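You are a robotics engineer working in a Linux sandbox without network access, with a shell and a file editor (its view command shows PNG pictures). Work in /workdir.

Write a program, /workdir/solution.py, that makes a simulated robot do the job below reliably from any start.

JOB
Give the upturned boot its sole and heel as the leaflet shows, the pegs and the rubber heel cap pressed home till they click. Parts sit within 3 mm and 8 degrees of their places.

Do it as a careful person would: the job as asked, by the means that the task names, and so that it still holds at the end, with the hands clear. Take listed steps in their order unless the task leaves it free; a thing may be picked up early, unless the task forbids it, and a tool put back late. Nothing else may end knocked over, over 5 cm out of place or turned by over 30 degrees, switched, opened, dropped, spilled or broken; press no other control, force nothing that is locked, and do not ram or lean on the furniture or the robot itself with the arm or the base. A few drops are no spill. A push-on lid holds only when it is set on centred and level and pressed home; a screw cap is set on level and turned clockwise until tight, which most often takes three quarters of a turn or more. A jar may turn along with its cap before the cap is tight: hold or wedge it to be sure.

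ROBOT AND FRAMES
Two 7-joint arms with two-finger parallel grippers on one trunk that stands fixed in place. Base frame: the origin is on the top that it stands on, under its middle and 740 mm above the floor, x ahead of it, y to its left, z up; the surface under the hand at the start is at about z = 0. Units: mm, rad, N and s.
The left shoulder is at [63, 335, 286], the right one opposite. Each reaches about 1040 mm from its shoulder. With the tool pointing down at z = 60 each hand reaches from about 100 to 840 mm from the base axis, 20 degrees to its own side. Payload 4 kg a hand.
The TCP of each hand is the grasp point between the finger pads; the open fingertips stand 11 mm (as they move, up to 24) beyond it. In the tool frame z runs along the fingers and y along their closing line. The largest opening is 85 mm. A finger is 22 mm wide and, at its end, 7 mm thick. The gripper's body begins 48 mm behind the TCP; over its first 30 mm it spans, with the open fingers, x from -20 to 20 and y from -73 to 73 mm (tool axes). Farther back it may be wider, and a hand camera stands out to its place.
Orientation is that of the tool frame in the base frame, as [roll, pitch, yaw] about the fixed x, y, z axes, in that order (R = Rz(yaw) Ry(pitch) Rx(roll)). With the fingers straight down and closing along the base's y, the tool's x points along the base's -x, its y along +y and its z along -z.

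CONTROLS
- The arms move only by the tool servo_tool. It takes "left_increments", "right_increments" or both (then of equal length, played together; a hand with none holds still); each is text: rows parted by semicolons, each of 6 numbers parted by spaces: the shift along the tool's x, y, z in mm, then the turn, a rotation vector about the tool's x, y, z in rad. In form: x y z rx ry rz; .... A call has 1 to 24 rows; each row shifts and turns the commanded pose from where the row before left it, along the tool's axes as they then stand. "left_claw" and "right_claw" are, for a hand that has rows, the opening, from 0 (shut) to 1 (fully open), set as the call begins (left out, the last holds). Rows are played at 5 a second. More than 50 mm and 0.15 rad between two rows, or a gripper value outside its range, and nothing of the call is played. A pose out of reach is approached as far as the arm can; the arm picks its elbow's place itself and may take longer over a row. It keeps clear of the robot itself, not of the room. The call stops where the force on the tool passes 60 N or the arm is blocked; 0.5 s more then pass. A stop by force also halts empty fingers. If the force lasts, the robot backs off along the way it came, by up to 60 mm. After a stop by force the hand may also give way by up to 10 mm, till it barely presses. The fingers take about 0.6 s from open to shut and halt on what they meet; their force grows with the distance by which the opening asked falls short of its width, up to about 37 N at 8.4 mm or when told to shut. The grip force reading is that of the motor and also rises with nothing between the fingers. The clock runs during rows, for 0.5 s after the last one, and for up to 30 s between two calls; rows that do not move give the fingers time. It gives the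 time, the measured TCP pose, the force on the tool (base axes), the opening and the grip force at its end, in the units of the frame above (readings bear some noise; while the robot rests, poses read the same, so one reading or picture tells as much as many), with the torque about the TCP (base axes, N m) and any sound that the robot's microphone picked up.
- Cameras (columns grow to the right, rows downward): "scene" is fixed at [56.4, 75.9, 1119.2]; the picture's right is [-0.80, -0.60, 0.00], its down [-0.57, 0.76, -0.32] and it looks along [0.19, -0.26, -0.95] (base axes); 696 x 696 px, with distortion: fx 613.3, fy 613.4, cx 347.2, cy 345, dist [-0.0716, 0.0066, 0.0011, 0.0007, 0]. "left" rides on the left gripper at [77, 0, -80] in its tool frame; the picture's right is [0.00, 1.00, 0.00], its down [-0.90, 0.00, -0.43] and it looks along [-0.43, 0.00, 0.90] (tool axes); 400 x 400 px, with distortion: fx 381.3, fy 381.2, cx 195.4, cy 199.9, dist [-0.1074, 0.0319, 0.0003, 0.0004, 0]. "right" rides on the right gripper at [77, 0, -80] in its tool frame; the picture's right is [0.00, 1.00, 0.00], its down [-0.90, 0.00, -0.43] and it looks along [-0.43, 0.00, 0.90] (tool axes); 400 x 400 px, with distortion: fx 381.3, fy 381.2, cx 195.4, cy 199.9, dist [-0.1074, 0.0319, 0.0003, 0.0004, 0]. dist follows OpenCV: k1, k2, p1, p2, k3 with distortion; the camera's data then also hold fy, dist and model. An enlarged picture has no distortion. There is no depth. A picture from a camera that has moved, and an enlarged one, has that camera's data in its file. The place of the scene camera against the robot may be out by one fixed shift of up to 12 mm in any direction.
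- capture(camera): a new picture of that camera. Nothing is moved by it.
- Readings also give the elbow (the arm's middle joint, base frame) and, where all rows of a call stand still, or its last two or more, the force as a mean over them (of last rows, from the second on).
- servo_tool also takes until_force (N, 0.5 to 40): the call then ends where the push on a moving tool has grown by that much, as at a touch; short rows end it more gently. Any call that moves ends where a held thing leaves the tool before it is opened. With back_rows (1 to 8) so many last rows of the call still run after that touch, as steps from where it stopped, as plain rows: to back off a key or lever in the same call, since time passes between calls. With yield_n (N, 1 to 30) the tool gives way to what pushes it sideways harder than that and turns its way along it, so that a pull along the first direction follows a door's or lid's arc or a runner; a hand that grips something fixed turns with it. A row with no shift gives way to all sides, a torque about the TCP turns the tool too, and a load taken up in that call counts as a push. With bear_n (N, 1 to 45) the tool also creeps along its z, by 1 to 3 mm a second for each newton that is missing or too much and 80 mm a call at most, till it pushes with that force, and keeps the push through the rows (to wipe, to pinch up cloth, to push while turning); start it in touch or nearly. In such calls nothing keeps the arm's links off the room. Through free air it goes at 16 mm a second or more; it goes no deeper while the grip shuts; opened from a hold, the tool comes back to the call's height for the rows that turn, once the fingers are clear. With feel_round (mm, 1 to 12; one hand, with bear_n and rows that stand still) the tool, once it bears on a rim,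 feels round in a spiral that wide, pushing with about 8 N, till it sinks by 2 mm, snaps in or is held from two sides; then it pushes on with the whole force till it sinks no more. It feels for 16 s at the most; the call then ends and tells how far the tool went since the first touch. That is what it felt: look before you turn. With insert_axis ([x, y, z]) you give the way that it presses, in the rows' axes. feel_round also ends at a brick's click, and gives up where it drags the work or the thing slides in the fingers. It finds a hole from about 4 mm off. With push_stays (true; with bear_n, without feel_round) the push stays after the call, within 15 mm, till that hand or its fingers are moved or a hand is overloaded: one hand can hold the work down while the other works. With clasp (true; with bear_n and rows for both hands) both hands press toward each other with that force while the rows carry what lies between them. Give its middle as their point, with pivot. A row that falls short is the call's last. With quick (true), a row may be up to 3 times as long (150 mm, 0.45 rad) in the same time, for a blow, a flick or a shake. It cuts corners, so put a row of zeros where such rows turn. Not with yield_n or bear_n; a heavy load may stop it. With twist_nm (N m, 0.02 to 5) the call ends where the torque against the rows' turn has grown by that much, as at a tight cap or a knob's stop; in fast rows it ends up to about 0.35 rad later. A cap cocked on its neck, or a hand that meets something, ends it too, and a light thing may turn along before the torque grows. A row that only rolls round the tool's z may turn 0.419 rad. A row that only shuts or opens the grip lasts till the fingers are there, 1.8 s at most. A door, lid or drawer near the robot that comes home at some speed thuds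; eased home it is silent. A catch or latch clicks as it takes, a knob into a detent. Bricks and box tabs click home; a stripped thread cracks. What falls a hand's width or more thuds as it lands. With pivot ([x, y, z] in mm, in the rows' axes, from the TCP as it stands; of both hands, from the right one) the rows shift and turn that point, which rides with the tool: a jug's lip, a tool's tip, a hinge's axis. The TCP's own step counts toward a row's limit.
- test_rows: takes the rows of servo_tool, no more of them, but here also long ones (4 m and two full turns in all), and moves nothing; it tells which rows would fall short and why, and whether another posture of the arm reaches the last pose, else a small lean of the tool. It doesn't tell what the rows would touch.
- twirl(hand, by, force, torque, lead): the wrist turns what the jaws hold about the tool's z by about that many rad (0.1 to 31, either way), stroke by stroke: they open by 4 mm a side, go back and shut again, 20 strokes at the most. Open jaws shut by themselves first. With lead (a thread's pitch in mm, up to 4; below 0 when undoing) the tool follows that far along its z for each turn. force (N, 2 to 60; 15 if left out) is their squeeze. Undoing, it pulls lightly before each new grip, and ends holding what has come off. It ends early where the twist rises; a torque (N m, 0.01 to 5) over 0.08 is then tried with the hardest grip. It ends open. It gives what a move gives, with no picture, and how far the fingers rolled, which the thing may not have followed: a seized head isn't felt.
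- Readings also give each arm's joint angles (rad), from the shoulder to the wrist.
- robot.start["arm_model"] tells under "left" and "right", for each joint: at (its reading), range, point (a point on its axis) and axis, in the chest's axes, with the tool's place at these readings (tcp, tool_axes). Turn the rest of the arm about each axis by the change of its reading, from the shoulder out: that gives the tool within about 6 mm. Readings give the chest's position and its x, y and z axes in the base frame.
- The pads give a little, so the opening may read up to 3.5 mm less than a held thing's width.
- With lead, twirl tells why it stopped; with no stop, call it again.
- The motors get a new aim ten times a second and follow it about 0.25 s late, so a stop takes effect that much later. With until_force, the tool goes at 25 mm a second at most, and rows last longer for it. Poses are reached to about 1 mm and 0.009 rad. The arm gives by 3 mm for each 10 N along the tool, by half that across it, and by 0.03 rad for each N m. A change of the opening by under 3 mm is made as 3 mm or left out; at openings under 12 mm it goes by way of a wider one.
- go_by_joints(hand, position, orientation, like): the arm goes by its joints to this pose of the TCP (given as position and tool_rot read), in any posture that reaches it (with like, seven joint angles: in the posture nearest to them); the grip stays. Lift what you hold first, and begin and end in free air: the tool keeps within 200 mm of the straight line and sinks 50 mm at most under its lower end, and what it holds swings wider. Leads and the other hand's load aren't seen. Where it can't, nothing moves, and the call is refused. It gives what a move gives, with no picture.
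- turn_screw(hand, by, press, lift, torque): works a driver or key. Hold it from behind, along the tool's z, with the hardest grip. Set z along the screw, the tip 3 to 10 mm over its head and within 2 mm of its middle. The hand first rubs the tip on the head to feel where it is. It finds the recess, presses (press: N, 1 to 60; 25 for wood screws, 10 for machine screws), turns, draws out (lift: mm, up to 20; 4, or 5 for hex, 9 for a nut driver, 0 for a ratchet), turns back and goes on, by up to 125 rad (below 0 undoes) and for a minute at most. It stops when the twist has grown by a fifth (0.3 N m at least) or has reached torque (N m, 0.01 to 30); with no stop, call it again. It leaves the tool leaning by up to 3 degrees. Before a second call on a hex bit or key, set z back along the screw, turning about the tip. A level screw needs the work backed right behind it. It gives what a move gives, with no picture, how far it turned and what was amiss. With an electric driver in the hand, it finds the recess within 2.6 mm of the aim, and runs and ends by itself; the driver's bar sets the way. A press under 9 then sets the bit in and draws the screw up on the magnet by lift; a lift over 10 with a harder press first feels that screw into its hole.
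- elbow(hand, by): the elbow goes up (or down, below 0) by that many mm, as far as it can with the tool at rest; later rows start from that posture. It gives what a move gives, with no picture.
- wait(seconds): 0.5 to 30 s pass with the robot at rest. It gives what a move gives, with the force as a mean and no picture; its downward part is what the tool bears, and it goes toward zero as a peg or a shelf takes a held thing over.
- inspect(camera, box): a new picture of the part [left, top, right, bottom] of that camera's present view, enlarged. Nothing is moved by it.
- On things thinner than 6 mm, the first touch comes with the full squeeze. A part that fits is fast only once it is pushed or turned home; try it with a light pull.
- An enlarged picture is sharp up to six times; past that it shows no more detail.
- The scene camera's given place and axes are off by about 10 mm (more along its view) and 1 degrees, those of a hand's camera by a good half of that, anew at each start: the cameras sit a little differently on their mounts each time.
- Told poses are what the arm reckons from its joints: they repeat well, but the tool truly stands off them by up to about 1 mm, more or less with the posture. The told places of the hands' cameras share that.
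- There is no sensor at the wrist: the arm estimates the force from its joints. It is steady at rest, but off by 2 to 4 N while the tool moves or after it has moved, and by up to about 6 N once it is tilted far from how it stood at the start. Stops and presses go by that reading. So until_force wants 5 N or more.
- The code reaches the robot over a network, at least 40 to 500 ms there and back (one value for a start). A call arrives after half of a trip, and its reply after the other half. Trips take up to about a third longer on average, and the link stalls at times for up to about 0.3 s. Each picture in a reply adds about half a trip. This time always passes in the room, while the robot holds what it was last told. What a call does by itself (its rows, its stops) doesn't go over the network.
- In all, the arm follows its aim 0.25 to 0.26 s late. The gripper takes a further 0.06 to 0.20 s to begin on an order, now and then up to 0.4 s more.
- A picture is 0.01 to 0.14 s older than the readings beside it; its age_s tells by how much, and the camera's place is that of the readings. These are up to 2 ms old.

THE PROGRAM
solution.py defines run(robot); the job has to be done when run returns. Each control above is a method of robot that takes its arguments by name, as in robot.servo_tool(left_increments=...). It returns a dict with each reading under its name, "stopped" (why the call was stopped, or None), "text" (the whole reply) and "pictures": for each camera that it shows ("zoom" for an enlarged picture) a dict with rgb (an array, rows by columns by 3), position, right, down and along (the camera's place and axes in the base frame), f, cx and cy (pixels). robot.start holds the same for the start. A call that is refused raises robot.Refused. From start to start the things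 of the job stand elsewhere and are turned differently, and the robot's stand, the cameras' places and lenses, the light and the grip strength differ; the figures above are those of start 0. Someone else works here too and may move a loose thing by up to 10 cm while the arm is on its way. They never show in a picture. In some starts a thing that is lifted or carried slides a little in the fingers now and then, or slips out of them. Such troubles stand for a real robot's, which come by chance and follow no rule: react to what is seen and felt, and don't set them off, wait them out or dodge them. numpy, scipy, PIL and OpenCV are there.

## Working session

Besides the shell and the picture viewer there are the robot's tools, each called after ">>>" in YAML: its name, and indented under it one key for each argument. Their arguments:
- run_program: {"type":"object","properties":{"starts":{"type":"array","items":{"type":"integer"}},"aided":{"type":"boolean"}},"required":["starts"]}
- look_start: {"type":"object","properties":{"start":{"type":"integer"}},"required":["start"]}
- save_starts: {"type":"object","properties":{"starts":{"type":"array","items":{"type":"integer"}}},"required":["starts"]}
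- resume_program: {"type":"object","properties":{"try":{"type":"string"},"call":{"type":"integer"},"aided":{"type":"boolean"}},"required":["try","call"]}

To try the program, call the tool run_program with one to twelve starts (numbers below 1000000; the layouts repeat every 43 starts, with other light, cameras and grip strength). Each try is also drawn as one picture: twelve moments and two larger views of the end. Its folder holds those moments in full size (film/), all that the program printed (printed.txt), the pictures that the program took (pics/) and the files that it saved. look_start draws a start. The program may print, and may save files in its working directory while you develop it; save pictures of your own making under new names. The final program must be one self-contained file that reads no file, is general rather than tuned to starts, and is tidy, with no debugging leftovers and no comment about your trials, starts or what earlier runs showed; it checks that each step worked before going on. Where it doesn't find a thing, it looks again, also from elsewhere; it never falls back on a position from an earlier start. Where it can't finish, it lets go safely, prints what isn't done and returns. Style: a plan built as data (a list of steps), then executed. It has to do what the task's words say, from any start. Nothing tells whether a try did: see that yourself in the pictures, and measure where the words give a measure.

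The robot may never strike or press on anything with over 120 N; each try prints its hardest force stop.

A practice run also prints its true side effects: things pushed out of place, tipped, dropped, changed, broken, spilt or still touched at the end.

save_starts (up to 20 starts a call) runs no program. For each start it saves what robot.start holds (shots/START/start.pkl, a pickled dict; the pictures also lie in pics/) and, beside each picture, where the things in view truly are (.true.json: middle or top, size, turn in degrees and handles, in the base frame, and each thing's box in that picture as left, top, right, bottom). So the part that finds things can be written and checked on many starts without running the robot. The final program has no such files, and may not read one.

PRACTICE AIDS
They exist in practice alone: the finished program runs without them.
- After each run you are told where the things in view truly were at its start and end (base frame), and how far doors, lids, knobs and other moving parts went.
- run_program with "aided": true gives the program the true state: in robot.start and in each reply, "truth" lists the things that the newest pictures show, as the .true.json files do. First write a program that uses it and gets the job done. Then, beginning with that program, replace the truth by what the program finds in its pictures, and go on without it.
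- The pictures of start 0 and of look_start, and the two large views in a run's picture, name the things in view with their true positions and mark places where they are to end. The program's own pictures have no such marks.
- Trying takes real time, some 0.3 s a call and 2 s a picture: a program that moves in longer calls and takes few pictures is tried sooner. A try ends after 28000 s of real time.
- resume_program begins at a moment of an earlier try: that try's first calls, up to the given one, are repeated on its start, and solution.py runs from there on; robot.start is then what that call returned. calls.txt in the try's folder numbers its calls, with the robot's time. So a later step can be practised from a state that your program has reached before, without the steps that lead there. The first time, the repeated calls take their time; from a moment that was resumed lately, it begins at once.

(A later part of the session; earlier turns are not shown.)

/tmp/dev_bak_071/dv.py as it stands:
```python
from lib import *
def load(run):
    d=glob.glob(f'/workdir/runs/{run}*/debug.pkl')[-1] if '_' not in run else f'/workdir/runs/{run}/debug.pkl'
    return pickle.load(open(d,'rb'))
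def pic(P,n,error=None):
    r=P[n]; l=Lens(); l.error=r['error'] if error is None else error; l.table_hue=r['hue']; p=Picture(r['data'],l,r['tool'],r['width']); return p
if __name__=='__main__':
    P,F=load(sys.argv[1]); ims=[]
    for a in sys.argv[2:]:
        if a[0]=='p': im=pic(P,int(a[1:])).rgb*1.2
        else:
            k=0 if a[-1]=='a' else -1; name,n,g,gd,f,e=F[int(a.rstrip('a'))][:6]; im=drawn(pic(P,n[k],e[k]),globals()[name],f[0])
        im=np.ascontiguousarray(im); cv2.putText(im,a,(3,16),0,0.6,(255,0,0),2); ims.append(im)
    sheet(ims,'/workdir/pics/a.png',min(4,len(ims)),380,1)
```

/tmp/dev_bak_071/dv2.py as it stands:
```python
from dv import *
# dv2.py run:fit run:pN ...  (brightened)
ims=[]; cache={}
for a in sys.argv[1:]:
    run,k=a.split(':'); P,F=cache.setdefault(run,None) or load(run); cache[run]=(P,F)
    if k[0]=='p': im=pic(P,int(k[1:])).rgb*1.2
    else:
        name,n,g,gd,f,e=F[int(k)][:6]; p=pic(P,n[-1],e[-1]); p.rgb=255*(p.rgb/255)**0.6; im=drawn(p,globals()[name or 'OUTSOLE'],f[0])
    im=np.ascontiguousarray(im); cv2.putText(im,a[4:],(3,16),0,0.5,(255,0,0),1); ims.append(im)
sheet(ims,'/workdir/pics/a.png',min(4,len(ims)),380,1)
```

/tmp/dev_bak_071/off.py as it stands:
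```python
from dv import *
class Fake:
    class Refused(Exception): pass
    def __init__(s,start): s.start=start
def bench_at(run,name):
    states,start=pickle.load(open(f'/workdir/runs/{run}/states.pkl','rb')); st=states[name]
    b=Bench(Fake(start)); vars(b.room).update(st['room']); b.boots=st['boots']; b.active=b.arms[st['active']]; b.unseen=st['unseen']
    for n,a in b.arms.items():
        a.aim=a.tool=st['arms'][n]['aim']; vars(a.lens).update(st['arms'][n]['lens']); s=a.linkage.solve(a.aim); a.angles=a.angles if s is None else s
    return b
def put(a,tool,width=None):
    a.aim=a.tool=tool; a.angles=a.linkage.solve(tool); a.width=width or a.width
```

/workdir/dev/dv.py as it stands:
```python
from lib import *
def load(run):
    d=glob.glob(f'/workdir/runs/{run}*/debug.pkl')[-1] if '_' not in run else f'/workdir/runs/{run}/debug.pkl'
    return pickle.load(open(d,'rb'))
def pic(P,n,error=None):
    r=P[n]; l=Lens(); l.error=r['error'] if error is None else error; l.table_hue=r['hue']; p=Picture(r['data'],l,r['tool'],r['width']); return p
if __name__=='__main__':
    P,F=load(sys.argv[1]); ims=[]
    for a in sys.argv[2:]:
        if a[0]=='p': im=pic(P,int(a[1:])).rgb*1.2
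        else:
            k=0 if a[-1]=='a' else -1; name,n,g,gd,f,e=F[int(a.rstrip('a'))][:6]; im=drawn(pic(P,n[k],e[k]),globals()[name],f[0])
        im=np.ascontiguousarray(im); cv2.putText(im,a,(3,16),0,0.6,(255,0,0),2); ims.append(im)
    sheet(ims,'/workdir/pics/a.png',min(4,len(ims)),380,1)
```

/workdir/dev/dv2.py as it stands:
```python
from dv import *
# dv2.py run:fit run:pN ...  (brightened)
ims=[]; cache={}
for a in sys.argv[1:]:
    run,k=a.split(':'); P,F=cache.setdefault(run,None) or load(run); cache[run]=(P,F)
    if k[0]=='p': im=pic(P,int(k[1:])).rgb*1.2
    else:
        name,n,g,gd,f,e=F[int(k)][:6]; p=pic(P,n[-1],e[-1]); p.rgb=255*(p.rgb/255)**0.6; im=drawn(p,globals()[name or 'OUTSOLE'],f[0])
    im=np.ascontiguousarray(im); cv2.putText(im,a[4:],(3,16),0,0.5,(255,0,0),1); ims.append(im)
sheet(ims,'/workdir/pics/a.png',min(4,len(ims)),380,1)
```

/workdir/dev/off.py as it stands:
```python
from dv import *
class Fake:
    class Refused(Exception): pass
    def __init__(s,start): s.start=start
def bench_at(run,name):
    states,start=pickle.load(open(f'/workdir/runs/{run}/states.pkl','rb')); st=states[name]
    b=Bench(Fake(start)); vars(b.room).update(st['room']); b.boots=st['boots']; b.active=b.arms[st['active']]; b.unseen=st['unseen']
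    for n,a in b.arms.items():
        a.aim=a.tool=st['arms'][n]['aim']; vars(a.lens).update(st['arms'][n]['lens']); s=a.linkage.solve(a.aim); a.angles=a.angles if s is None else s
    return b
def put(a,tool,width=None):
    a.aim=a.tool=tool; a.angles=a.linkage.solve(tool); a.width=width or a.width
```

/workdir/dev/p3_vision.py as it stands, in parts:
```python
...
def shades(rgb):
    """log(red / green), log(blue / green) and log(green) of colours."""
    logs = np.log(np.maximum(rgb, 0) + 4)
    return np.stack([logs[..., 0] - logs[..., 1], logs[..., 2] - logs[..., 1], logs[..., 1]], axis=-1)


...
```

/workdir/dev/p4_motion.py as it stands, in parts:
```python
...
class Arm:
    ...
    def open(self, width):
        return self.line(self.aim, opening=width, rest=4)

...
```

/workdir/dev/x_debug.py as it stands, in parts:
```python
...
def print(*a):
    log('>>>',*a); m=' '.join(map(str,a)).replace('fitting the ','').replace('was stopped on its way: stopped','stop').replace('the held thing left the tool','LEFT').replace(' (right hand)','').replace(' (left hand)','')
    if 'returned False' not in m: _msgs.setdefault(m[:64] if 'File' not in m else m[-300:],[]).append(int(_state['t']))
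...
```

>>> run_program:
  starts: [291,248,308,334,218,219,220,221,223,224,225,226]

```text
start 291: the program ran to its end; ended at 664 s after 291 calls; force stops 0; side effects: none; picture: runs/115_start291/film.png
truly, at the start (base frame, mm): leather midsole middle [195.0, 142.0, 9.0], turned -131.0 degrees; rubber outsole middle [-137.0, 183.0, 18.0], turned 46.0 degrees; brown heel lift middle [494.0, -118.0, 19.0], turned -51.0 degrees; cream heel lift middle [387.0, 14.0, 19.0], turned -51.0 degrees; red heel lift middle [441.0, -53.0, 19.0], turned -51.0 degrees; steel shank middle [310.0, -50.0, 19.0], turned -51.0 degrees; cork filler middle [364.0, -116.0, 19.0], turned -51.0 degrees; beech peg middle [197.0, -155.0, 21.0], turned -44.0 degrees; rubber heel cap middle [416.0, -182.0, 21.0], turned -51.0 degrees; heel board middle [399.0, -87.0, 9.0], turned -51.0 degrees; leaflet middle [263.0, 358.0, 133.0], turned -44.0 degrees; peg block middle [168.0, -127.0, 8.0], turned -44.0 degrees
truly, at the end (base frame, mm): leather midsole middle [195.0, 142.0, 9.0], turned -131.0 degrees; rubber outsole middle [-137.0, 183.0, 18.0], turned 46.0 degrees; brown heel lift middle [494.0, -118.0, 19.0], turned -51.0 degrees; cream heel lift middle [387.0, 14.0, 19.0], turned -51.0 degrees; red heel lift middle [441.0, -53.0, 19.0], turned -51.0 degrees; steel shank middle [310.0, -50.0, 19.0], turned -51.0 degrees; cork filler middle [364.0, -116.0, 19.0], turned -51.0 degrees; beech peg middle [72.0, 77.0, 152.0], turned -45.0 degrees; beech peg middle [88.0, 94.0, 152.0], turned 28.0 degrees; beech peg middle [-109.0, 272.0, 11.0], turned 160.0 degrees; rubber heel cap middle [416.0, -182.0, 21.0], turned -51.0 degrees; sole board middle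 [-123.0, 192.0, 14.0], turned -28.0 degrees; leaflet middle [263.0, 358.0, 133.0], turned -44.0 degrees; peg block middle [167.0, -128.0, 8.0], turned -44.0 degrees
peg 1: probe [ 0.7 -1.2] @166 | peg 3: it was not seen in the hand @233 | peg 3: press @234x12 | peg 3: it does not lie where it was seen @268x10 | Not done: peg 3, steel shank, cork filler, leather midsole, rubb @663

start 248: the program ran to its end; ended at 816 s after 310 calls; force stops 0; side effects: none; picture: runs/115_start248/film.png
truly, at the start (base frame, mm): leather midsole middle [195.0, 142.0, 9.0], turned -131.0 degrees; rubber outsole middle [-137.0, 183.0, 18.0], turned 46.0 degrees; brown heel lift middle [494.0, -118.0, 19.0], turned -51.0 degrees; cream heel lift middle [387.0, 14.0, 19.0], turned -51.0 degrees; red heel lift middle [441.0, -53.0, 19.0], turned -51.0 degrees; steel shank middle [310.0, -50.0, 19.0], turned -51.0 degrees; cork filler middle [364.0, -116.0, 19.0], turned -51.0 degrees; beech peg middle [139.0, -99.0, 21.0], turned -44.0 degrees; beech peg middle [168.0, -127.0, 21.0], turned -44.0 degrees; beech peg middle [197.0, -155.0, 21.0], turned -44.0 degrees; rubber heel cap middle [416.0, -182.0, 21.0], turned -51.0 degrees; heel board middle [399.0, -87.0, 9.0], turned -51.0 degrees
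truly, at the end (base frame, mm): leather midsole middle [195.0, 142.0, 9.0], turned -131.0 degrees; rubber outsole middle [-137.0, 183.0, 18.0], turned 46.0 degrees; brown heel lift middle [494.0, -118.0, 19.0], turned -51.0 degrees; cream heel lift middle [387.0, 14.0, 19.0], turned -51.0 degrees; red heel lift middle [441.0, -53.0, 19.0], turned -51.0 degrees; steel shank middle [112.0, 56.0, 146.0], turned -41.0 degrees; cork filler middle [364.0, -116.0, 19.0], turned -51.0 degrees; beech peg middle [71.0, 77.0, 152.0], turned -45.0 degrees; beech peg middle [88.0, 94.0, 152.0], turned 1.0 degrees; beech peg middle [65.0, 101.0, 152.0], turned -18.0 degrees; rubber heel cap middle [416.0, -182.0, 21.0], turned -51.0 degrees; peg block middle [169.0, -126.0, 8.0], turned -44.0 degrees; sole board middle [-123.0, 192.0, 14.0], turned -28.0 degrees; leaflet middle [263.0, 358.0, 133.0], turned -44.0 degrees; heel board middle [399.0, -87.0, 9.0], turned -51.0 degrees
peg 1: probe [1.4 0. ] @204 | peg 3: probe [ 0.7 -1.2] @301 | steel shank: settle False @360x2 | steel shank: the left arm stop: LEFT; the commanded pose is now  @397 | steel shank: the fingers met something on their way down @434x5 | steel shank: the fingers did not close on it @576x5 | Not done: steel shank, cork filler, leather midsole, rubber outs @816

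start 308: the program ran to its end; ended at 437 s after 162 calls; force stops 0; side effects: none; picture: runs/115_start308/film.png
truly, at the start (base frame, mm): leather midsole middle [187.0, 153.0, 9.0], turned -152.0 degrees; rubber outsole middle [-169.0, 74.0, 11.0], turned -152.0 degrees; brown heel lift middle [460.0, -108.0, 19.0], turned -42.0 degrees; cream heel lift middle [333.0, 4.0, 19.0], turned -42.0 degrees; red heel lift middle [397.0, -52.0, 19.0], turned -42.0 degrees; steel shank middle [268.0, -71.0, 19.0], turned -42.0 degrees; cork filler middle [332.0, -127.0, 19.0], turned -42.0 degrees; beech peg middle [72.0, -124.0, 21.0], turned -33.0 degrees; beech peg middle [106.0, -145.0, 21.0], turned -33.0 degrees; beech peg middle [139.0, -167.0, 21.0], turned -33.0 degrees; rubber heel cap middle [395.0, -184.0, 21.0], turned -42.0 degrees; leaflet middle [354.0, 272.0, 133.0], turned -45.0 degrees; heel board middle [362.0, -94.0, 9.0], turned -42.0 degrees; peg block middle [106.0, -145.0, 8.0], turned -33.0 degrees
truly, at the end (base frame, mm): leather midsole middle [187.0, 153.0, 9.0], turned -152.0 degrees; rubber outsole middle [-169.0, 74.0, 11.0], turned -152.0 degrees; brown heel lift middle [460.0, -108.0, 19.0], turned -42.0 degrees; cream heel lift middle [333.0, 4.0, 19.0], turned -42.0 degrees; red heel lift middle [397.0, -52.0, 19.0], turned -42.0 degrees; steel shank middle [268.0, -71.0, 19.0], turned -42.0 degrees; cork filler middle [332.0, -127.0, 19.0], turned -42.0 degrees; beech peg middle [72.0, -124.0, 21.0], turned -33.0 degrees; beech peg middle [106.0, -145.0, 21.0], turned -33.0 degrees; beech peg middle [139.0, -167.0, 21.0], turned -33.0 degrees; rubber heel cap middle [395.0, -184.0, 21.0], turned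 -42.0 degrees; leaflet middle [354.0, 272.0, 133.0], turned -45.0 degrees
Stopped: the survey of the table did not succeed. @436 | Not done: peg 1, peg 2, peg 3, steel shank, cork filler, leather @436

start 334: the program ran to its end; ended at 618 s after 320 calls; force stops 0; side effects: none; picture: runs/115_start334/film.png
truly, at the start (base frame, mm): leather midsole middle [195.0, 142.0, 9.0], turned -131.0 degrees; rubber outsole middle [-138.0, 183.0, 18.0], turned 46.0 degrees; brown heel lift middle [494.0, -118.0, 19.0], turned -51.0 degrees; cream heel lift middle [387.0, 14.0, 19.0], turned -51.0 degrees; red heel lift middle [441.0, -52.0, 19.0], turned -51.0 degrees; steel shank middle [310.0, -50.0, 19.0], turned -51.0 degrees; cork filler middle [364.0, -116.0, 19.0], turned -51.0 degrees; beech peg middle [139.0, -99.0, 21.0], turned -44.0 degrees; beech peg middle [168.0, -127.0, 21.0], turned -44.0 degrees; beech peg middle [197.0, -154.0, 21.0], turned -44.0 degrees; rubber heel cap middle [417.0, -182.0, 21.0], turned -51.0 degrees; heel board middle [399.0, -87.0, 9.0], turned -51.0 degrees; peg block middle [168.0, -127.0, 8.0], turned -44.0 degrees
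truly, at the end (base frame, mm): leather midsole middle [121.0, 46.0, 150.0], turned -45.0 degrees; rubber outsole middle [121.0, 46.0, 154.0], turned -45.0 degrees; brown heel lift middle [73.0, 94.0, 154.0], turned -45.0 degrees; cream heel lift middle [73.0, 94.0, 159.0], turned -45.0 degrees; red heel lift middle [73.0, 93.0, 163.0], turned -46.0 degrees; beech peg middle [88.0, 94.0, 152.0], turned -1.0 degrees; beech peg middle [64.0, 101.0, 152.0], turned -31.0 degrees; rubber heel cap middle [73.0, 92.0, 170.0], turned -45.0 degrees; leaflet middle [262.0, 358.0, 133.0], turned -44.0 degrees; peg block middle [168.0, -126.0, 8.0], turned -44.0 degrees; heel board middle [399.0, -87.0, 9.0], turned -51.0 degrees; sole board middle [-124.0, 193.0, 14.0], turned -28.0 degrees
rubber outsole: it yields, and has to be taken by its middle @384 | The sole and the heel are fitted. @617

start 218: the program ran to its end; ended at 727 s after 330 calls; force stops 0; side effects: none; picture: runs/115_start218/film.png
truly, at the start (base frame, mm): leather midsole middle [426.0, 357.0, 13.0], turned -117.0 degrees; rubber outsole middle [205.0, 264.0, 9.0], turned -58.0 degrees; brown heel lift middle [412.0, -361.0, 19.0], turned -92.0 degrees; cream heel lift middle [418.0, -191.0, 19.0], turned -92.0 degrees; red heel lift middle [415.0, -277.0, 19.0], turned -92.0 degrees; steel shank middle [319.0, -189.0, 19.0], turned -92.0 degrees; cork filler middle [315.0, -274.0, 19.0], turned -92.0 degrees; beech peg middle [189.0, -225.0, 21.0], turned -118.0 degrees; beech peg middle [170.0, -261.0, 21.0], turned -118.0 degrees; beech peg middle [152.0, -296.0, 21.0], turned -118.0 degrees; rubber heel cap middle [312.0, -358.0, 21.0], turned -92.0 degrees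; leaflet middle [591.0, -38.0, 133.0], turned -92.0 degrees
truly, at the end (base frame, mm): leather midsole middle [268.0, -3.0, 150.0], turned -90.0 degrees; rubber outsole middle [268.0, -3.0, 154.0], turned -90.0 degrees; brown heel lift middle [267.0, 65.0, 154.0], turned -90.0 degrees; cream heel lift middle [266.0, 64.0, 159.0], turned -90.0 degrees; red heel lift middle [267.0, 64.0, 163.0], turned -89.0 degrees; beech peg middle [279.0, 54.0, 152.0], turned -105.0 degrees; rubber heel cap middle [267.0, 63.0, 170.0], turned -90.0 degrees; peg block middle [172.0, -261.0, 8.0], turned -117.0 degrees; leaflet middle [591.0, -38.0, 133.0], turned -92.0 degrees; heel board middle [360.0, -275.0, 9.0], turned -92.0 degrees; sole board middle [352.0, 270.0, 14.0], turned -96.0 degrees
rubber outsole: it yields, and has to be taken by its middle @488 | The sole and the heel are fitted. @726

start 219: the program ran to its end; ended at 712 s after 339 calls; force stops 0; side effects: none; picture: runs/115_start219/film.png
truly, at the start (base frame, mm): leather midsole middle [236.0, 293.0, 8.0], turned 1.0 degrees; rubber outsole middle [409.0, 46.0, 13.0], turned -3.0 degrees; brown heel lift middle [449.0, -350.0, 19.0], turned -91.0 degrees; cream heel lift middle [452.0, -181.0, 19.0], turned -91.0 degrees; red heel lift middle [451.0, -266.0, 19.0], turned -91.0 degrees; steel shank middle [353.0, -180.0, 19.0], turned -91.0 degrees; cork filler middle [351.0, -265.0, 19.0], turned -91.0 degrees; rubber heel cap middle [349.0, -349.0, 21.0], turned -91.0 degrees; leaflet middle [648.0, 66.0, 133.0], turned -90.0 degrees; spindle middle [396.0, -806.0, 24.0], turned -90.0 degrees; heel board middle [396.0, -265.0, 9.0], turned -91.0 degrees; spindle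 board middle [352.0, -815.0, 13.0], turned -90.0 degrees
truly, at the end (base frame, mm): leather midsole middle [317.0, 47.0, 150.0], turned -90.0 degrees; rubber outsole middle [317.0, 47.0, 154.0], turned -90.0 degrees; brown heel lift middle [316.0, 115.0, 154.0], turned -89.0 degrees; cream heel lift middle [316.0, 115.0, 159.0], turned -89.0 degrees; red heel lift middle [316.0, 114.0, 163.0], turned -89.0 degrees; beech peg middle [305.0, 104.0, 152.0], turned -120.0 degrees; beech peg middle [329.0, 104.0, 152.0], turned -150.0 degrees; beech peg middle [317.0, 126.0, 152.0], turned -105.0 degrees; rubber heel cap middle [317.0, 113.0, 170.0], turned -90.0 degrees; peg block middle [140.0, -108.0, 8.0], turned -113.0 degrees; leaflet middle [648.0, 66.0, 133.0], turned -90.0 degrees; sole board middle [365.0, 288.0, 14.0], turned -88.0 degrees; heel board middle [396.0, -265.0, 9.0], turned -91.0 degrees
rubber outsole: it yields, and has to be taken by its middle @464 | The sole and the heel are fitted. @712

start 220: the program ran to its end; ended at 700 s after 344 calls; force stops 0; side effects: none; picture: runs/115_start220/film.png
truly, at the start (base frame, mm): leather midsole middle [386.0, 126.0, 23.0], turned -84.0 degrees; rubber outsole middle [165.0, 120.0, 9.0], turned 109.0 degrees; brown heel lift middle [485.0, -512.0, 19.0], turned -89.0 degrees; cream heel lift middle [482.0, -343.0, 19.0], turned -89.0 degrees; red heel lift middle [484.0, -428.0, 19.0], turned -89.0 degrees; steel shank middle [383.0, -346.0, 19.0], turned -89.0 degrees; cork filler middle [384.0, -431.0, 19.0], turned -89.0 degrees; beech peg middle [158.0, -220.0, 21.0], turned -59.0 degrees; beech peg middle [179.0, -254.0, 21.0], turned -59.0 degrees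; beech peg middle [200.0, -288.0, 21.0], turned -59.0 degrees; rubber heel cap middle [385.0, -515.0, 21.0], turned -89.0 degrees; leaflet middle [582.0, -39.0, 133.0], turned -85.0 degrees; heel board middle [429.0, -430.0, 9.0], turned -89.0 degrees
truly, at the end (base frame, mm): leather midsole middle [317.0, -153.0, 150.0], turned -90.0 degrees; rubber outsole middle [318.0, -154.0, 154.0], turned -90.0 degrees; brown heel lift middle [316.0, -85.0, 154.0], turned -90.0 degrees; cream heel lift middle [316.0, -86.0, 159.0], turned -90.0 degrees; red heel lift middle [317.0, -86.0, 163.0], turned -90.0 degrees; beech peg middle [329.0, -96.0, 152.0], turned -60.0 degrees; beech peg middle [317.0, -74.0, 152.0], turned -75.0 degrees; beech peg middle [305.0, -96.0, 152.0], turned -56.0 degrees; rubber heel cap middle [317.0, -87.0, 170.0], turned -90.0 degrees; peg block middle [179.0, -254.0, 8.0], turned -59.0 degrees; leaflet middle [582.0, -39.0, 133.0], turned -85.0 degrees; heel board middle [429.0, -430.0, 9.0], turned -89.0 degrees; sole board middle [309.0, 140.0, 14.0], turned -90.0 degrees
rubber outsole: it yields, and has to be taken by its middle @433 | rubber outsole: the left hand stop in row 6: LEFT; the commanded @461 | brown heel lift: probe [-1.4  0. ] @556 | cream heel lift: probe [-1.4  0. ] @600 | The sole and the heel are fitted. @699

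start 221: the program ran to its end; ended at 744 s after 339 calls; force stops 0; side effects: none; picture: runs/115_start221/film.png
truly, at the start (base frame, mm): leather midsole middle [217.0, 366.0, 16.0], turned -177.0 degrees; rubber outsole middle [148.0, 162.0, 6.0], turned -38.0 degrees; brown heel lift middle [443.0, -331.0, 19.0], turned -88.0 degrees; cream heel lift middle [438.0, -161.0, 19.0], turned -88.0 degrees; red heel lift middle [441.0, -246.0, 19.0], turned -88.0 degrees; steel shank middle [339.0, -165.0, 19.0], turned -88.0 degrees; cork filler middle [341.0, -250.0, 19.0], turned -88.0 degrees; rubber heel cap middle [343.0, -334.0, 21.0], turned -88.0 degrees; leaflet middle [636.0, 45.0, 133.0], turned -94.0 degrees; heel board middle [386.0, -249.0, 9.0], turned -88.0 degrees; peg block middle [214.0, -156.0, 8.0], turned -73.0 degrees
truly, at the end (base frame, mm): leather midsole middle [318.0, -3.0, 150.0], turned -90.0 degrees; rubber outsole middle [318.0, -3.0, 154.0], turned -90.0 degrees; brown heel lift middle [317.0, 65.0, 154.0], turned -90.0 degrees; cream heel lift middle [316.0, 65.0, 159.0], turned -90.0 degrees; red heel lift middle [317.0, 64.0, 163.0], turned -91.0 degrees; beech peg middle [329.0, 54.0, 152.0], turned -44.0 degrees; beech peg middle [317.0, 76.0, 152.0], turned -76.0 degrees; rubber heel cap middle [317.0, 63.0, 170.0], turned -90.0 degrees; peg block middle [214.0, -155.0, 8.0], turned -73.0 degrees; heel board middle [386.0, -249.0, 9.0], turned -88.0 degrees; leaflet middle [636.0, 45.0, 133.0], turned -94.0 degrees; sole board middle [286.0, 306.0, 14.0], turned -82.0 degrees
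rubber outsole: it yields, and has to be taken by its middle @507 | The sole and the heel are fitted. @743

start 223: the program ran to its end; ended at 615 s after 314 calls; force stops 0; side effects: none; picture: runs/115_start223/film.png
truly, at the start (base frame, mm): leather midsole middle [457.0, 17.0, 5.0], turned -106.0 degrees; rubber outsole middle [141.0, 207.0, 18.0], turned 11.0 degrees; brown heel lift middle [453.0, -408.0, 19.0], turned -95.0 degrees; cream heel lift middle [469.0, -239.0, 19.0], turned -95.0 degrees; red heel lift middle [461.0, -324.0, 19.0], turned -95.0 degrees; steel shank middle [370.0, -231.0, 19.0], turned -95.0 degrees; cork filler middle [362.0, -316.0, 19.0], turned -95.0 degrees; rubber heel cap middle [353.0, -400.0, 21.0], turned -95.0 degrees; leaflet middle [645.0, 13.0, 133.0], turned -92.0 degrees
truly, at the end (base frame, mm): leather midsole middle [317.0, -3.0, 150.0], turned -90.0 degrees; rubber outsole middle [317.0, -4.0, 154.0], turned -90.0 degrees; brown heel lift middle [317.0, 65.0, 154.0], turned -90.0 degrees; cream heel lift middle [317.0, 65.0, 159.0], turned -90.0 degrees; red heel lift middle [317.0, 65.0, 163.0], turned -90.0 degrees; beech peg middle [329.0, 54.0, 152.0], turned -60.0 degrees; beech peg middle [317.0, 76.0, 152.0], turned -135.0 degrees; rubber heel cap middle [317.0, 63.0, 170.0], turned -90.0 degrees; peg block middle [133.0, -150.0, 8.0], turned -91.0 degrees; leaflet middle [645.0, 13.0, 133.0], turned -92.0 degrees; heel board middle [407.0, -320.0, 9.0], turned -95.0 degrees; sole board middle [254.0, 282.0, 14.0], turned -91.0 degrees
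The sole and the heel are fitted. @614

start 224: the program ran to its end; ended at 628 s after 313 calls; force stops 0; side effects: none; picture: runs/115_start224/film.png
truly, at the start (base frame, mm): leather midsole middle [403.0, 426.0, 25.0], turned -105.0 degrees; rubber outsole middle [210.0, 483.0, 9.0], turned -23.0 degrees; brown heel lift middle [477.0, -171.0, 19.0], turned -84.0 degrees; cream heel lift middle [461.0, -2.0, 19.0], turned -84.0 degrees; red heel lift middle [469.0, -87.0, 19.0], turned -84.0 degrees; steel shank middle [362.0, -13.0, 19.0], turned -84.0 degrees; cork filler middle [370.0, -97.0, 19.0], turned -84.0 degrees; beech peg middle [133.0, -7.0, 21.0], turned -53.0 degrees; beech peg middle [157.0, -39.0, 21.0], turned -53.0 degrees; beech peg middle [181.0, -71.0, 21.0], turned -53.0 degrees; rubber heel cap middle [378.0, -182.0, 21.0], turned -84.0 degrees; leaflet middle [645.0, 187.0, 133.0], turned -89.0 degrees; heel board middle [415.0, -93.0, 9.0], turned -84.0 degrees; sole board middle [349.0, 441.0, 14.0], turned -105.0 degrees; peg block middle [157.0, -39.0, 8.0], turned -53.0 degrees
truly, at the end (base frame, mm): leather midsole middle [318.0, 147.0, 150.0], turned -90.0 degrees; rubber outsole middle [318.0, 147.0, 154.0], turned -90.0 degrees; brown heel lift middle [317.0, 215.0, 154.0], turned -90.0 degrees; cream heel lift middle [316.0, 215.0, 159.0], turned -90.0 degrees; red heel lift middle [317.0, 214.0, 163.0], turned -90.0 degrees; beech peg middle [305.0, 204.0, 152.0], turned -75.0 degrees; beech peg middle [329.0, 204.0, 152.0], turned -91.0 degrees; beech peg middle [317.0, 226.0, 152.0], turned -45.0 degrees; rubber heel cap middle [317.0, 213.0, 170.0], turned -90.0 degrees; peg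 block middle [157.0, -39.0, 8.0], turned -53.0 degrees; heel board middle [415.0, -93.0, 9.0], turned -84.0 degrees; leaflet middle [645.0, 187.0, 133.0], turned -89.0 degrees; sole board middle [349.0, 441.0, 14.0], turned -105.0 degrees
peg 3: probe [1.4 0. ] @256 | rubber outsole: it yields, and has to be taken by its middle @411 | The sole and the heel are fitted. @628

start 225: the program ran to its end; ended at 693 s after 343 calls; force stops 0; side effects: none; picture: runs/115_start225/film.png
truly, at the start (base frame, mm): leather midsole middle [298.0, 253.0, 5.0], turned -6.0 degrees; rubber outsole middle [215.0, 486.0, 15.0], turned -94.0 degrees; brown heel lift middle [430.0, -189.0, 19.0], turned -84.0 degrees; cream heel lift middle [411.0, -21.0, 19.0], turned -84.0 degrees; red heel lift middle [420.0, -105.0, 19.0], turned -84.0 degrees; steel shank middle [312.0, -33.0, 19.0], turned -84.0 degrees; cork filler middle [321.0, -117.0, 19.0], turned -84.0 degrees; beech peg middle [141.0, 20.0, 21.0], turned -112.0 degrees; beech peg middle [126.0, -17.0, 21.0], turned -112.0 degrees; beech peg middle [111.0, -54.0, 21.0], turned -112.0 degrees; rubber heel cap middle [330.0, -201.0, 21.0], turned -84.0 degrees; leaflet middle [589.0, 158.0, 133.0], turned -90.0 degrees; heel board middle [366.0, -112.0, 9.0], turned -84.0 degrees
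truly, at the end (base frame, mm): leather midsole middle [267.0, 96.0, 150.0], turned -90.0 degrees; rubber outsole middle [267.0, 97.0, 154.0], turned -90.0 degrees; brown heel lift middle [267.0, 165.0, 154.0], turned -90.0 degrees; cream heel lift middle [267.0, 165.0, 159.0], turned -90.0 degrees; red heel lift middle [267.0, 165.0, 163.0], turned -90.0 degrees; beech peg middle [255.0, 154.0, 152.0], turned -120.0 degrees; beech peg middle [279.0, 154.0, 152.0], turned -150.0 degrees; beech peg middle [267.0, 176.0, 152.0], turned -90.0 degrees; rubber heel cap middle [267.0, 163.0, 170.0], turned -90.0 degrees; peg block middle [126.0, -17.0, 8.0], turned -112.0 degrees; heel board middle [366.0, -112.0, 9.0], turned -84.0 degrees; leaflet middle [589.0, 158.0, 133.0], turned -90.0 degrees; sole board middle [250.0, 406.0, 14.0], turned -95.0 degrees
peg 1: probe [-0.7 -1.2] @182 | cork filler: settle True @409 | refused @448 | The sole and the heel are fitted. @693

start 226: the program ran to its end; ended at 741 s after 337 calls; force stops 0; side effects: none; picture: runs/115_start226/film.png
truly, at the start (base frame, mm): leather midsole middle [295.0, 413.0, 15.0], turned -80.0 degrees; rubber outsole middle [315.0, 176.0, 18.0], turned 94.0 degrees; brown heel lift middle [402.0, -287.0, 19.0], turned -88.0 degrees; cream heel lift middle [395.0, -118.0, 19.0], turned -88.0 degrees; red heel lift middle [399.0, -203.0, 19.0], turned -88.0 degrees; steel shank middle [296.0, -123.0, 19.0], turned -88.0 degrees; cork filler middle [299.0, -208.0, 19.0], turned -88.0 degrees; rubber heel cap middle [303.0, -293.0, 21.0], turned -88.0 degrees; leaflet middle [567.0, 85.0, 133.0], turned -90.0 degrees; heel board middle [344.0, -206.0, 9.0], turned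 -88.0 degrees
truly, at the end (base frame, mm): leather midsole middle [267.0, 47.0, 150.0], turned -90.0 degrees; rubber outsole middle [267.0, 47.0, 154.0], turned -90.0 degrees; brown heel lift middle [267.0, 115.0, 154.0], turned -89.0 degrees; cream heel lift middle [266.0, 114.0, 159.0], turned -89.0 degrees; red heel lift middle [266.0, 114.0, 163.0], turned -90.0 degrees; beech peg middle [255.0, 104.0, 152.0], turned -135.0 degrees; beech peg middle [279.0, 104.0, 152.0], turned -150.0 degrees; beech peg middle [267.0, 126.0, 152.0], turned 164.0 degrees; rubber heel cap middle [267.0, 113.0, 170.0], turned -90.0 degrees; leaflet middle [567.0, 85.0, 133.0], turned -90.0 degrees; heel board middle [344.0, -206.0, 9.0], turned -88.0 degrees; peg block middle [86.0, -162.0, 8.0], turned -117.0 degrees; sole board middle [247.0, 342.0, 14.0], turned -80.0 degrees
leather midsole: probe [-1.4  0. ] @451 | rubber outsole: it yields, and has to be taken by its middle @486 | The sole and the heel are fitted. @741
```

```bash
cd /workdir; sed -E 's/head pan.*\]//' runs/115_start308/log.txt | cut -c1-170 | head -40; cd dev; python3 dv2.py 115_start308:p0 115_start308:p1 115_start308:p2 115_start308:p3 115_start308:p4 115_start308:p5 115_start308:p6 115_start308:p7
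```

```text
  l reach t9 #1 [400. 130. 470.] err [ 0.11  0.3   0.53  0.04 -0.2   0.28] w85.1/0 F[1. 0. 0.]   
  r reach t23 #4 [ 310. -280.  470.] err [ 0.44  0.1  -0.05 -0.15 -0.   -0.16] w85.1/0 F[1. 2. 0.]   
  l reach t30 #6 [330. 230. 470.] err [ 0.11  0.    0.43 -0.07 -0.08 -0.1 ] w85.1/0 F[ 1. -0. -2.]   
  r reach t33 #8 [ 330. -120.  470.] err [ 0.52 -0.3   0.5   0.03  0.03 -0.  ] w85.1/0 F[0. 0. 0.]   
   fit0 BOOT p[5] (51.10 64.32 126.96 | -0.01 -0.29 -30.53) sup 0.20 moved [-12.74  -0.88 -13.33  -0.01  -0.29  -0.53]
  l reach t44 #10 [250. 100. 470.] err [ 0.51 -0.2   0.61  0.14  0.11  0.17] w85.1/0 F[1. 2. 1.]   
  r reach t48 #12 [300. -60. 470.] err [-0.03  0.1  -0.35  0.09  0.1   0.01] w85.1/0 F[-0.  1. -0.]   
   fit1 BOOT p[7] (69.76 99.25 136.22 | 0.07 0.00 -44.08) sup 1.00 moved [-7.26 -2.77 -4.47  0.07  0.    3.92]
  l reach t53 #14 [400. 130. 470.] err [ 0.21  0.3  -0.06  0.26  0.08 -0.28] w85.1/0 F[ 1. -0.  1.]   
  r reach t56 #16 [ 310. -280.  470.] err [-0.06  0.3  -0.13 -0.21  0.11  0.  ] w85.1/0 F[-0.  2.  1.]   
  l reach t65 #20 [330. 230. 470.] err [ 0.14 -0.2  -0.17 -0.09 -0.2   0.01] w85.1/0 F[ 2.  1. -1.]   
  r reach t68 #22 [ 330. -120.  470.] err [-0.34 -0.4  -0.36 -0.04  0.08  0.06] w85.1/0 F[-0. -1.  1.]   
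  l reach t78 #24 [250. 100. 470.] err [-0.06 -0.28  0.09  0.07  0.28 -0.1 ] w85.1/0 F[-1. -0. -0.]   
  r reach t83 #26 [300. -60. 470.] err [ 0.06  0.48  0.25  0.2  -0.19  0.01] w85.1/0 F[-0. -1.  0.]   
  l reach t88 #28 [400. 130. 470.] err [ 0.28 -0.8   0.15 -0.06 -0.2  -0.17] w85.1/0 F[1. 1. 0.]   
  r reach t91 #30 [ 310. -280.  470.] err [0.19 0.5  0.07 0.3  0.11 0.05] w85.1/0 F[1. 2. 0.]   
  l reach t99 #33 [330. 230. 470.] err [-0.45  0.    0.21  0.09  0.2   0.01] w85.1/0 F[1. 1. 0.]   
  r reach t101 #35 [ 330. -120.  470.] err [ 0.42 -0.6   0.48  0.09  0.08 -0.  ] w85.1/0 F[-0.  1.  1.]   
  l reach t112 #37 [250. 100. 470.] err [ 0.67 -0.05 -0.18  0.32 -0.12  0.01] w85.1/0 F[2. 1. 1.]   
  r reach t116 #39 [300. -60. 470.] err [ 0.12 -0.17 -0.5   0.02 -0.08  0.01] w85.1/0 F[-1.  1. -0.]   
  l reach t121 #41 [400. 130. 470.] err [ 0.25  0.4  -0.26  0.21 -0.32  0.  ] w85.1/0 F[0. 0. 0.]   
  r reach t124 #43 [ 310. -280.  470.] err [-0.44 -0.3  -0.26  0.09 -0.18 -0.16] w85.1/0 F[-1.  1. -0.]   
  l reach t132 #46 [330. 230. 470.] err [ 0.1   0.3  -0.49  0.09 -0.2  -0.27] w85.1/0 F[2. 1. 2.]   
  r reach t135 #48 [ 330. -120.  470.] err [-0.28 -0.5   0.46 -0.01  0.2   0.23] w85.1/0 F[-0.  0.  0.]   
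  l reach t146 #50 [250. 100. 470.] err [-0.13  0.14  0.38  0.2  -0.23  0.01] w85.1/0 F[ 0.  1. -0.]   
  r reach t150 #52 [300. -60. 470.] err [-0.31 -0.4   0.41 -0.23 -0.08  0.06] w85.1/0 F[-1. -0.  0.]   
  l reach t155 #54 [400. 130. 470.] err [-0.18  0.   -0.13  0.09 -0.15  0.  ] w85.1/0 F[ 1. -0.  1.]   
  r reach t158 #56 [ 310. -280.  470.] err [ 0.12  0.    0.26  0.13 -0.   -0.11] w85.1/0 F[0. 3. 1.]   
  l reach t167 #60 [330. 230. 470.] err [-0.32  0.1   0.55  0.23  0.2  -0.1 ] w85.1/0 F[2. 1. 2.]   
  r reach t170 #62 [ 330. -120.  470.] err [-0.02 -0.6   0.1  -0.07 -0.03 -0.11] w85.1/0 F[ 0. -0.  2.]   
  l reach t180 #64 [250. 100. 470.] err [ 0.25 -0.23 -0.12 -0.01  0.23  0.11] w85.1/0 F[2. 1. 1.]   
  r reach t185 #66 [300. -60. 470.] err [ 0.29 -0.05 -0.42 -0.02 -0.19 -0.15] w85.1/0 F[-0. -1.  1.]   
  l reach t190 #68 [400. 130. 470.] err [-0.33  0.1   0.14  0.16 -0.2   0.28] w85.1/0 F[0. 0. 1.]   
  r reach t193 #70 [ 310. -280.  470.] err [ 0.25  0.1   0.2   0.21 -0.18  0.  ] w85.1/0 F[-0.  3.  1.]   
  l reach t201 #73 [330. 230. 470.] err [-0.16 -0.4   0.27 -0.28  0.03 -0.21] w85.1/0 F[ 3.  1. -0.]   
  r reach t203 #75 [ 330. -120.  470.] err [-0.38 -0.8   0.44 -0.07  0.03 -0.11] w85.1/0 F[0. 0. 0.]   
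  l reach t214 #77 [250. 100. 470.] err [-0.04 -0.06 -0.12 -0.13  0.23  0.11] w85.1/0 F[ 1. -1. -2.]   
  r reach t218 #79 [300. -60. 470.] err [ 0.4  -0.03  0.19  0.15 -0.13 -0.25] w85.1/0 F[-1.  0.  1.]   
  l reach t224 #81 [400. 130. 470.] err [ 0.24  0.1   0.35  0.26 -0.2  -0.28] w85.1/0 F[ 0. -0.  1.]   
  r reach t227 #83 [ 310. -280.  470.] err [ 0.   -0.4   0.   -0.11  0.28 -0.27] w85.1/0 F[-1.  3.  0.]   
```

View /workdir/pics/a.png

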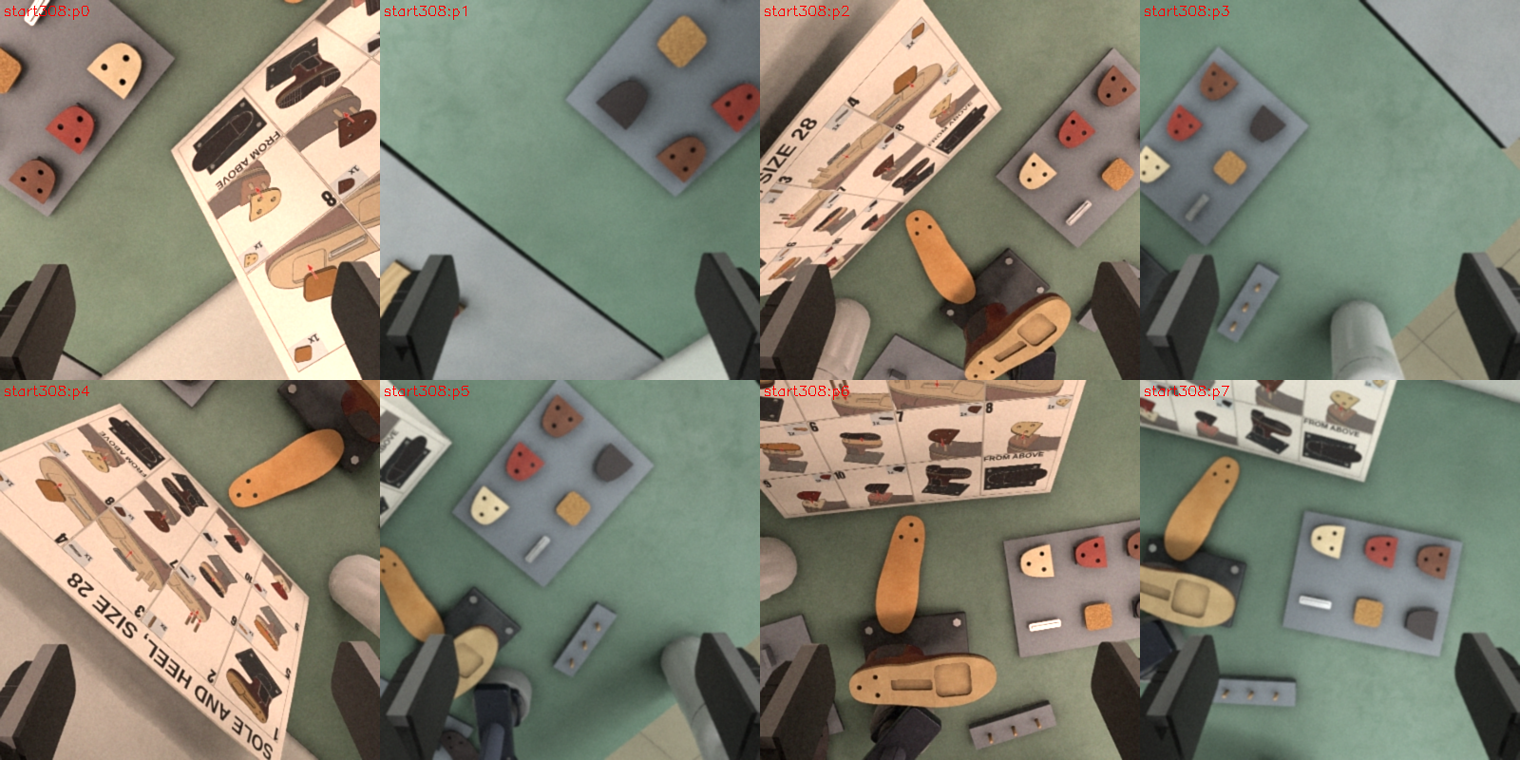

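```bash
cd /workdir/dev; cat > /tmp/t2.py <<'EOF'
from off import *
import glob
P,F=load('115_start308')
for i in range(8):
    p=pic(P,i); print(i,P[i]['hue'],[p.shades[y,x].round(2) for x,y in ((150,250),(200,330),(250,120))])
H={}
for f in sorted(glob.glob('/workdir/runs/*/states.pkl')):
    try: states,start=pickle.load(open(f,'rb'))
    except Exception as e: continue
    if not states: continue
    st=list(states.values())[-1]; n=f.split('start')[-1].split('/')[0]
    for k in ('left','right'):
        if k in st['arms']: H[n,k]=st['arms'][k]['lens']['table_hue']
h=np.array(list(H.values())); print(len(h)); print(np.percentile(h,[0,1,5,50,95,99,100],axis=0)); print(np.percentile(h.sum(1),[0,1,5,50,95,99,100])); print(np.cov(h.T)*1e3)
print(sorted(H.items(),key=lambda kv:-kv[1][0])[:8])
EOF
PYTHONPATH=.:$PYTHONPATH timeout 550 python3 /tmp/t2.py
```

```text
0 [-0.2 -0.1] [array([-0.05, -0.21,  4.85], dtype=float32), array([ 0.12, -0.13,  4.89], dtype=float32), array([ 0.15, -0.1 ,  4.1 ], dtype=float32)]
1 [-0.2 -0.1] [array([-0.19, -0.14,  4.8 ], dtype=float32), array([-0.03, -0.01,  4.93], dtype=float32), array([ 0.09, -0.01,  3.9 ], dtype=float32)]
2 [-0.2 -0.1] [array([-0.03, -0.2 ,  4.53], dtype=float32), array([ 0.1 , -0.09,  4.65], dtype=float32), array([ 0.05, -0.19,  4.56], dtype=float32)]
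3 [-0.18 -0.13] [array([-0.19, -0.13,  4.81], dtype=float32), array([-0.21, -0.13,  4.06], dtype=float32), array([-0.18, -0.13,  4.8 ], dtype=float32)]
4 [-0.2 -0.1] [array([ 0.16, -0.12,  5.03], dtype=float32), array([ 0.17, -0.13,  5.18], dtype=float32), array([ 0.41, -0.59,  4.1 ], dtype=float32)]
5 [-0.18 -0.13] [array([-0.19, -0.14,  4.64], dtype=float32), array([-0.19, -0.13,  4.5 ], dtype=float32), array([-0.05,  0.03,  4.83], dtype=float32)]
6 [-0.2 -0.1] [array([ 0.44, -0.55,  4.32], dtype=float32), array([ 0.31, -0.39,  4.43], dtype=float32), array([ 0.15, -0.13,  4.98], dtype=float32)]
7 [-0.18 -0.13] [array([-0.13, -0.05,  4.51], dtype=float32), array([-0.17, -0.12,  4.9 ], dtype=float32), array([-0.2 , -0.14,  4.76], dtype=float32)]
296
[[-0.32 -0.22]
 [-0.3  -0.18]
 [-0.27 -0.17]
 [-0.2  -0.11]
 [-0.14 -0.04]
 [-0.12 -0.02]
 [-0.11  0.  ]]
[-0.38 -0.37 -0.35 -0.31 -0.26 -0.24 -0.23]
[[ 1.41 -1.03]
 [-1.03  1.52]]
[(('199', 'left'), array([-0.11, -0.15])), (('38', 'left'), array([-0.12, -0.19])), (('17', 'left'), array([-0.12, -0.15])), (('38', 'right'), array([-0.12, -0.22])), (('192', 'right'), array([-0.13, -0.15])), (('1', 'right'), array([-0.13, -0.13])), (('4', 'right'), array([-0.13, -0.1 ])), (('189', 'right'), array([-0.13, -0.15]))]
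```

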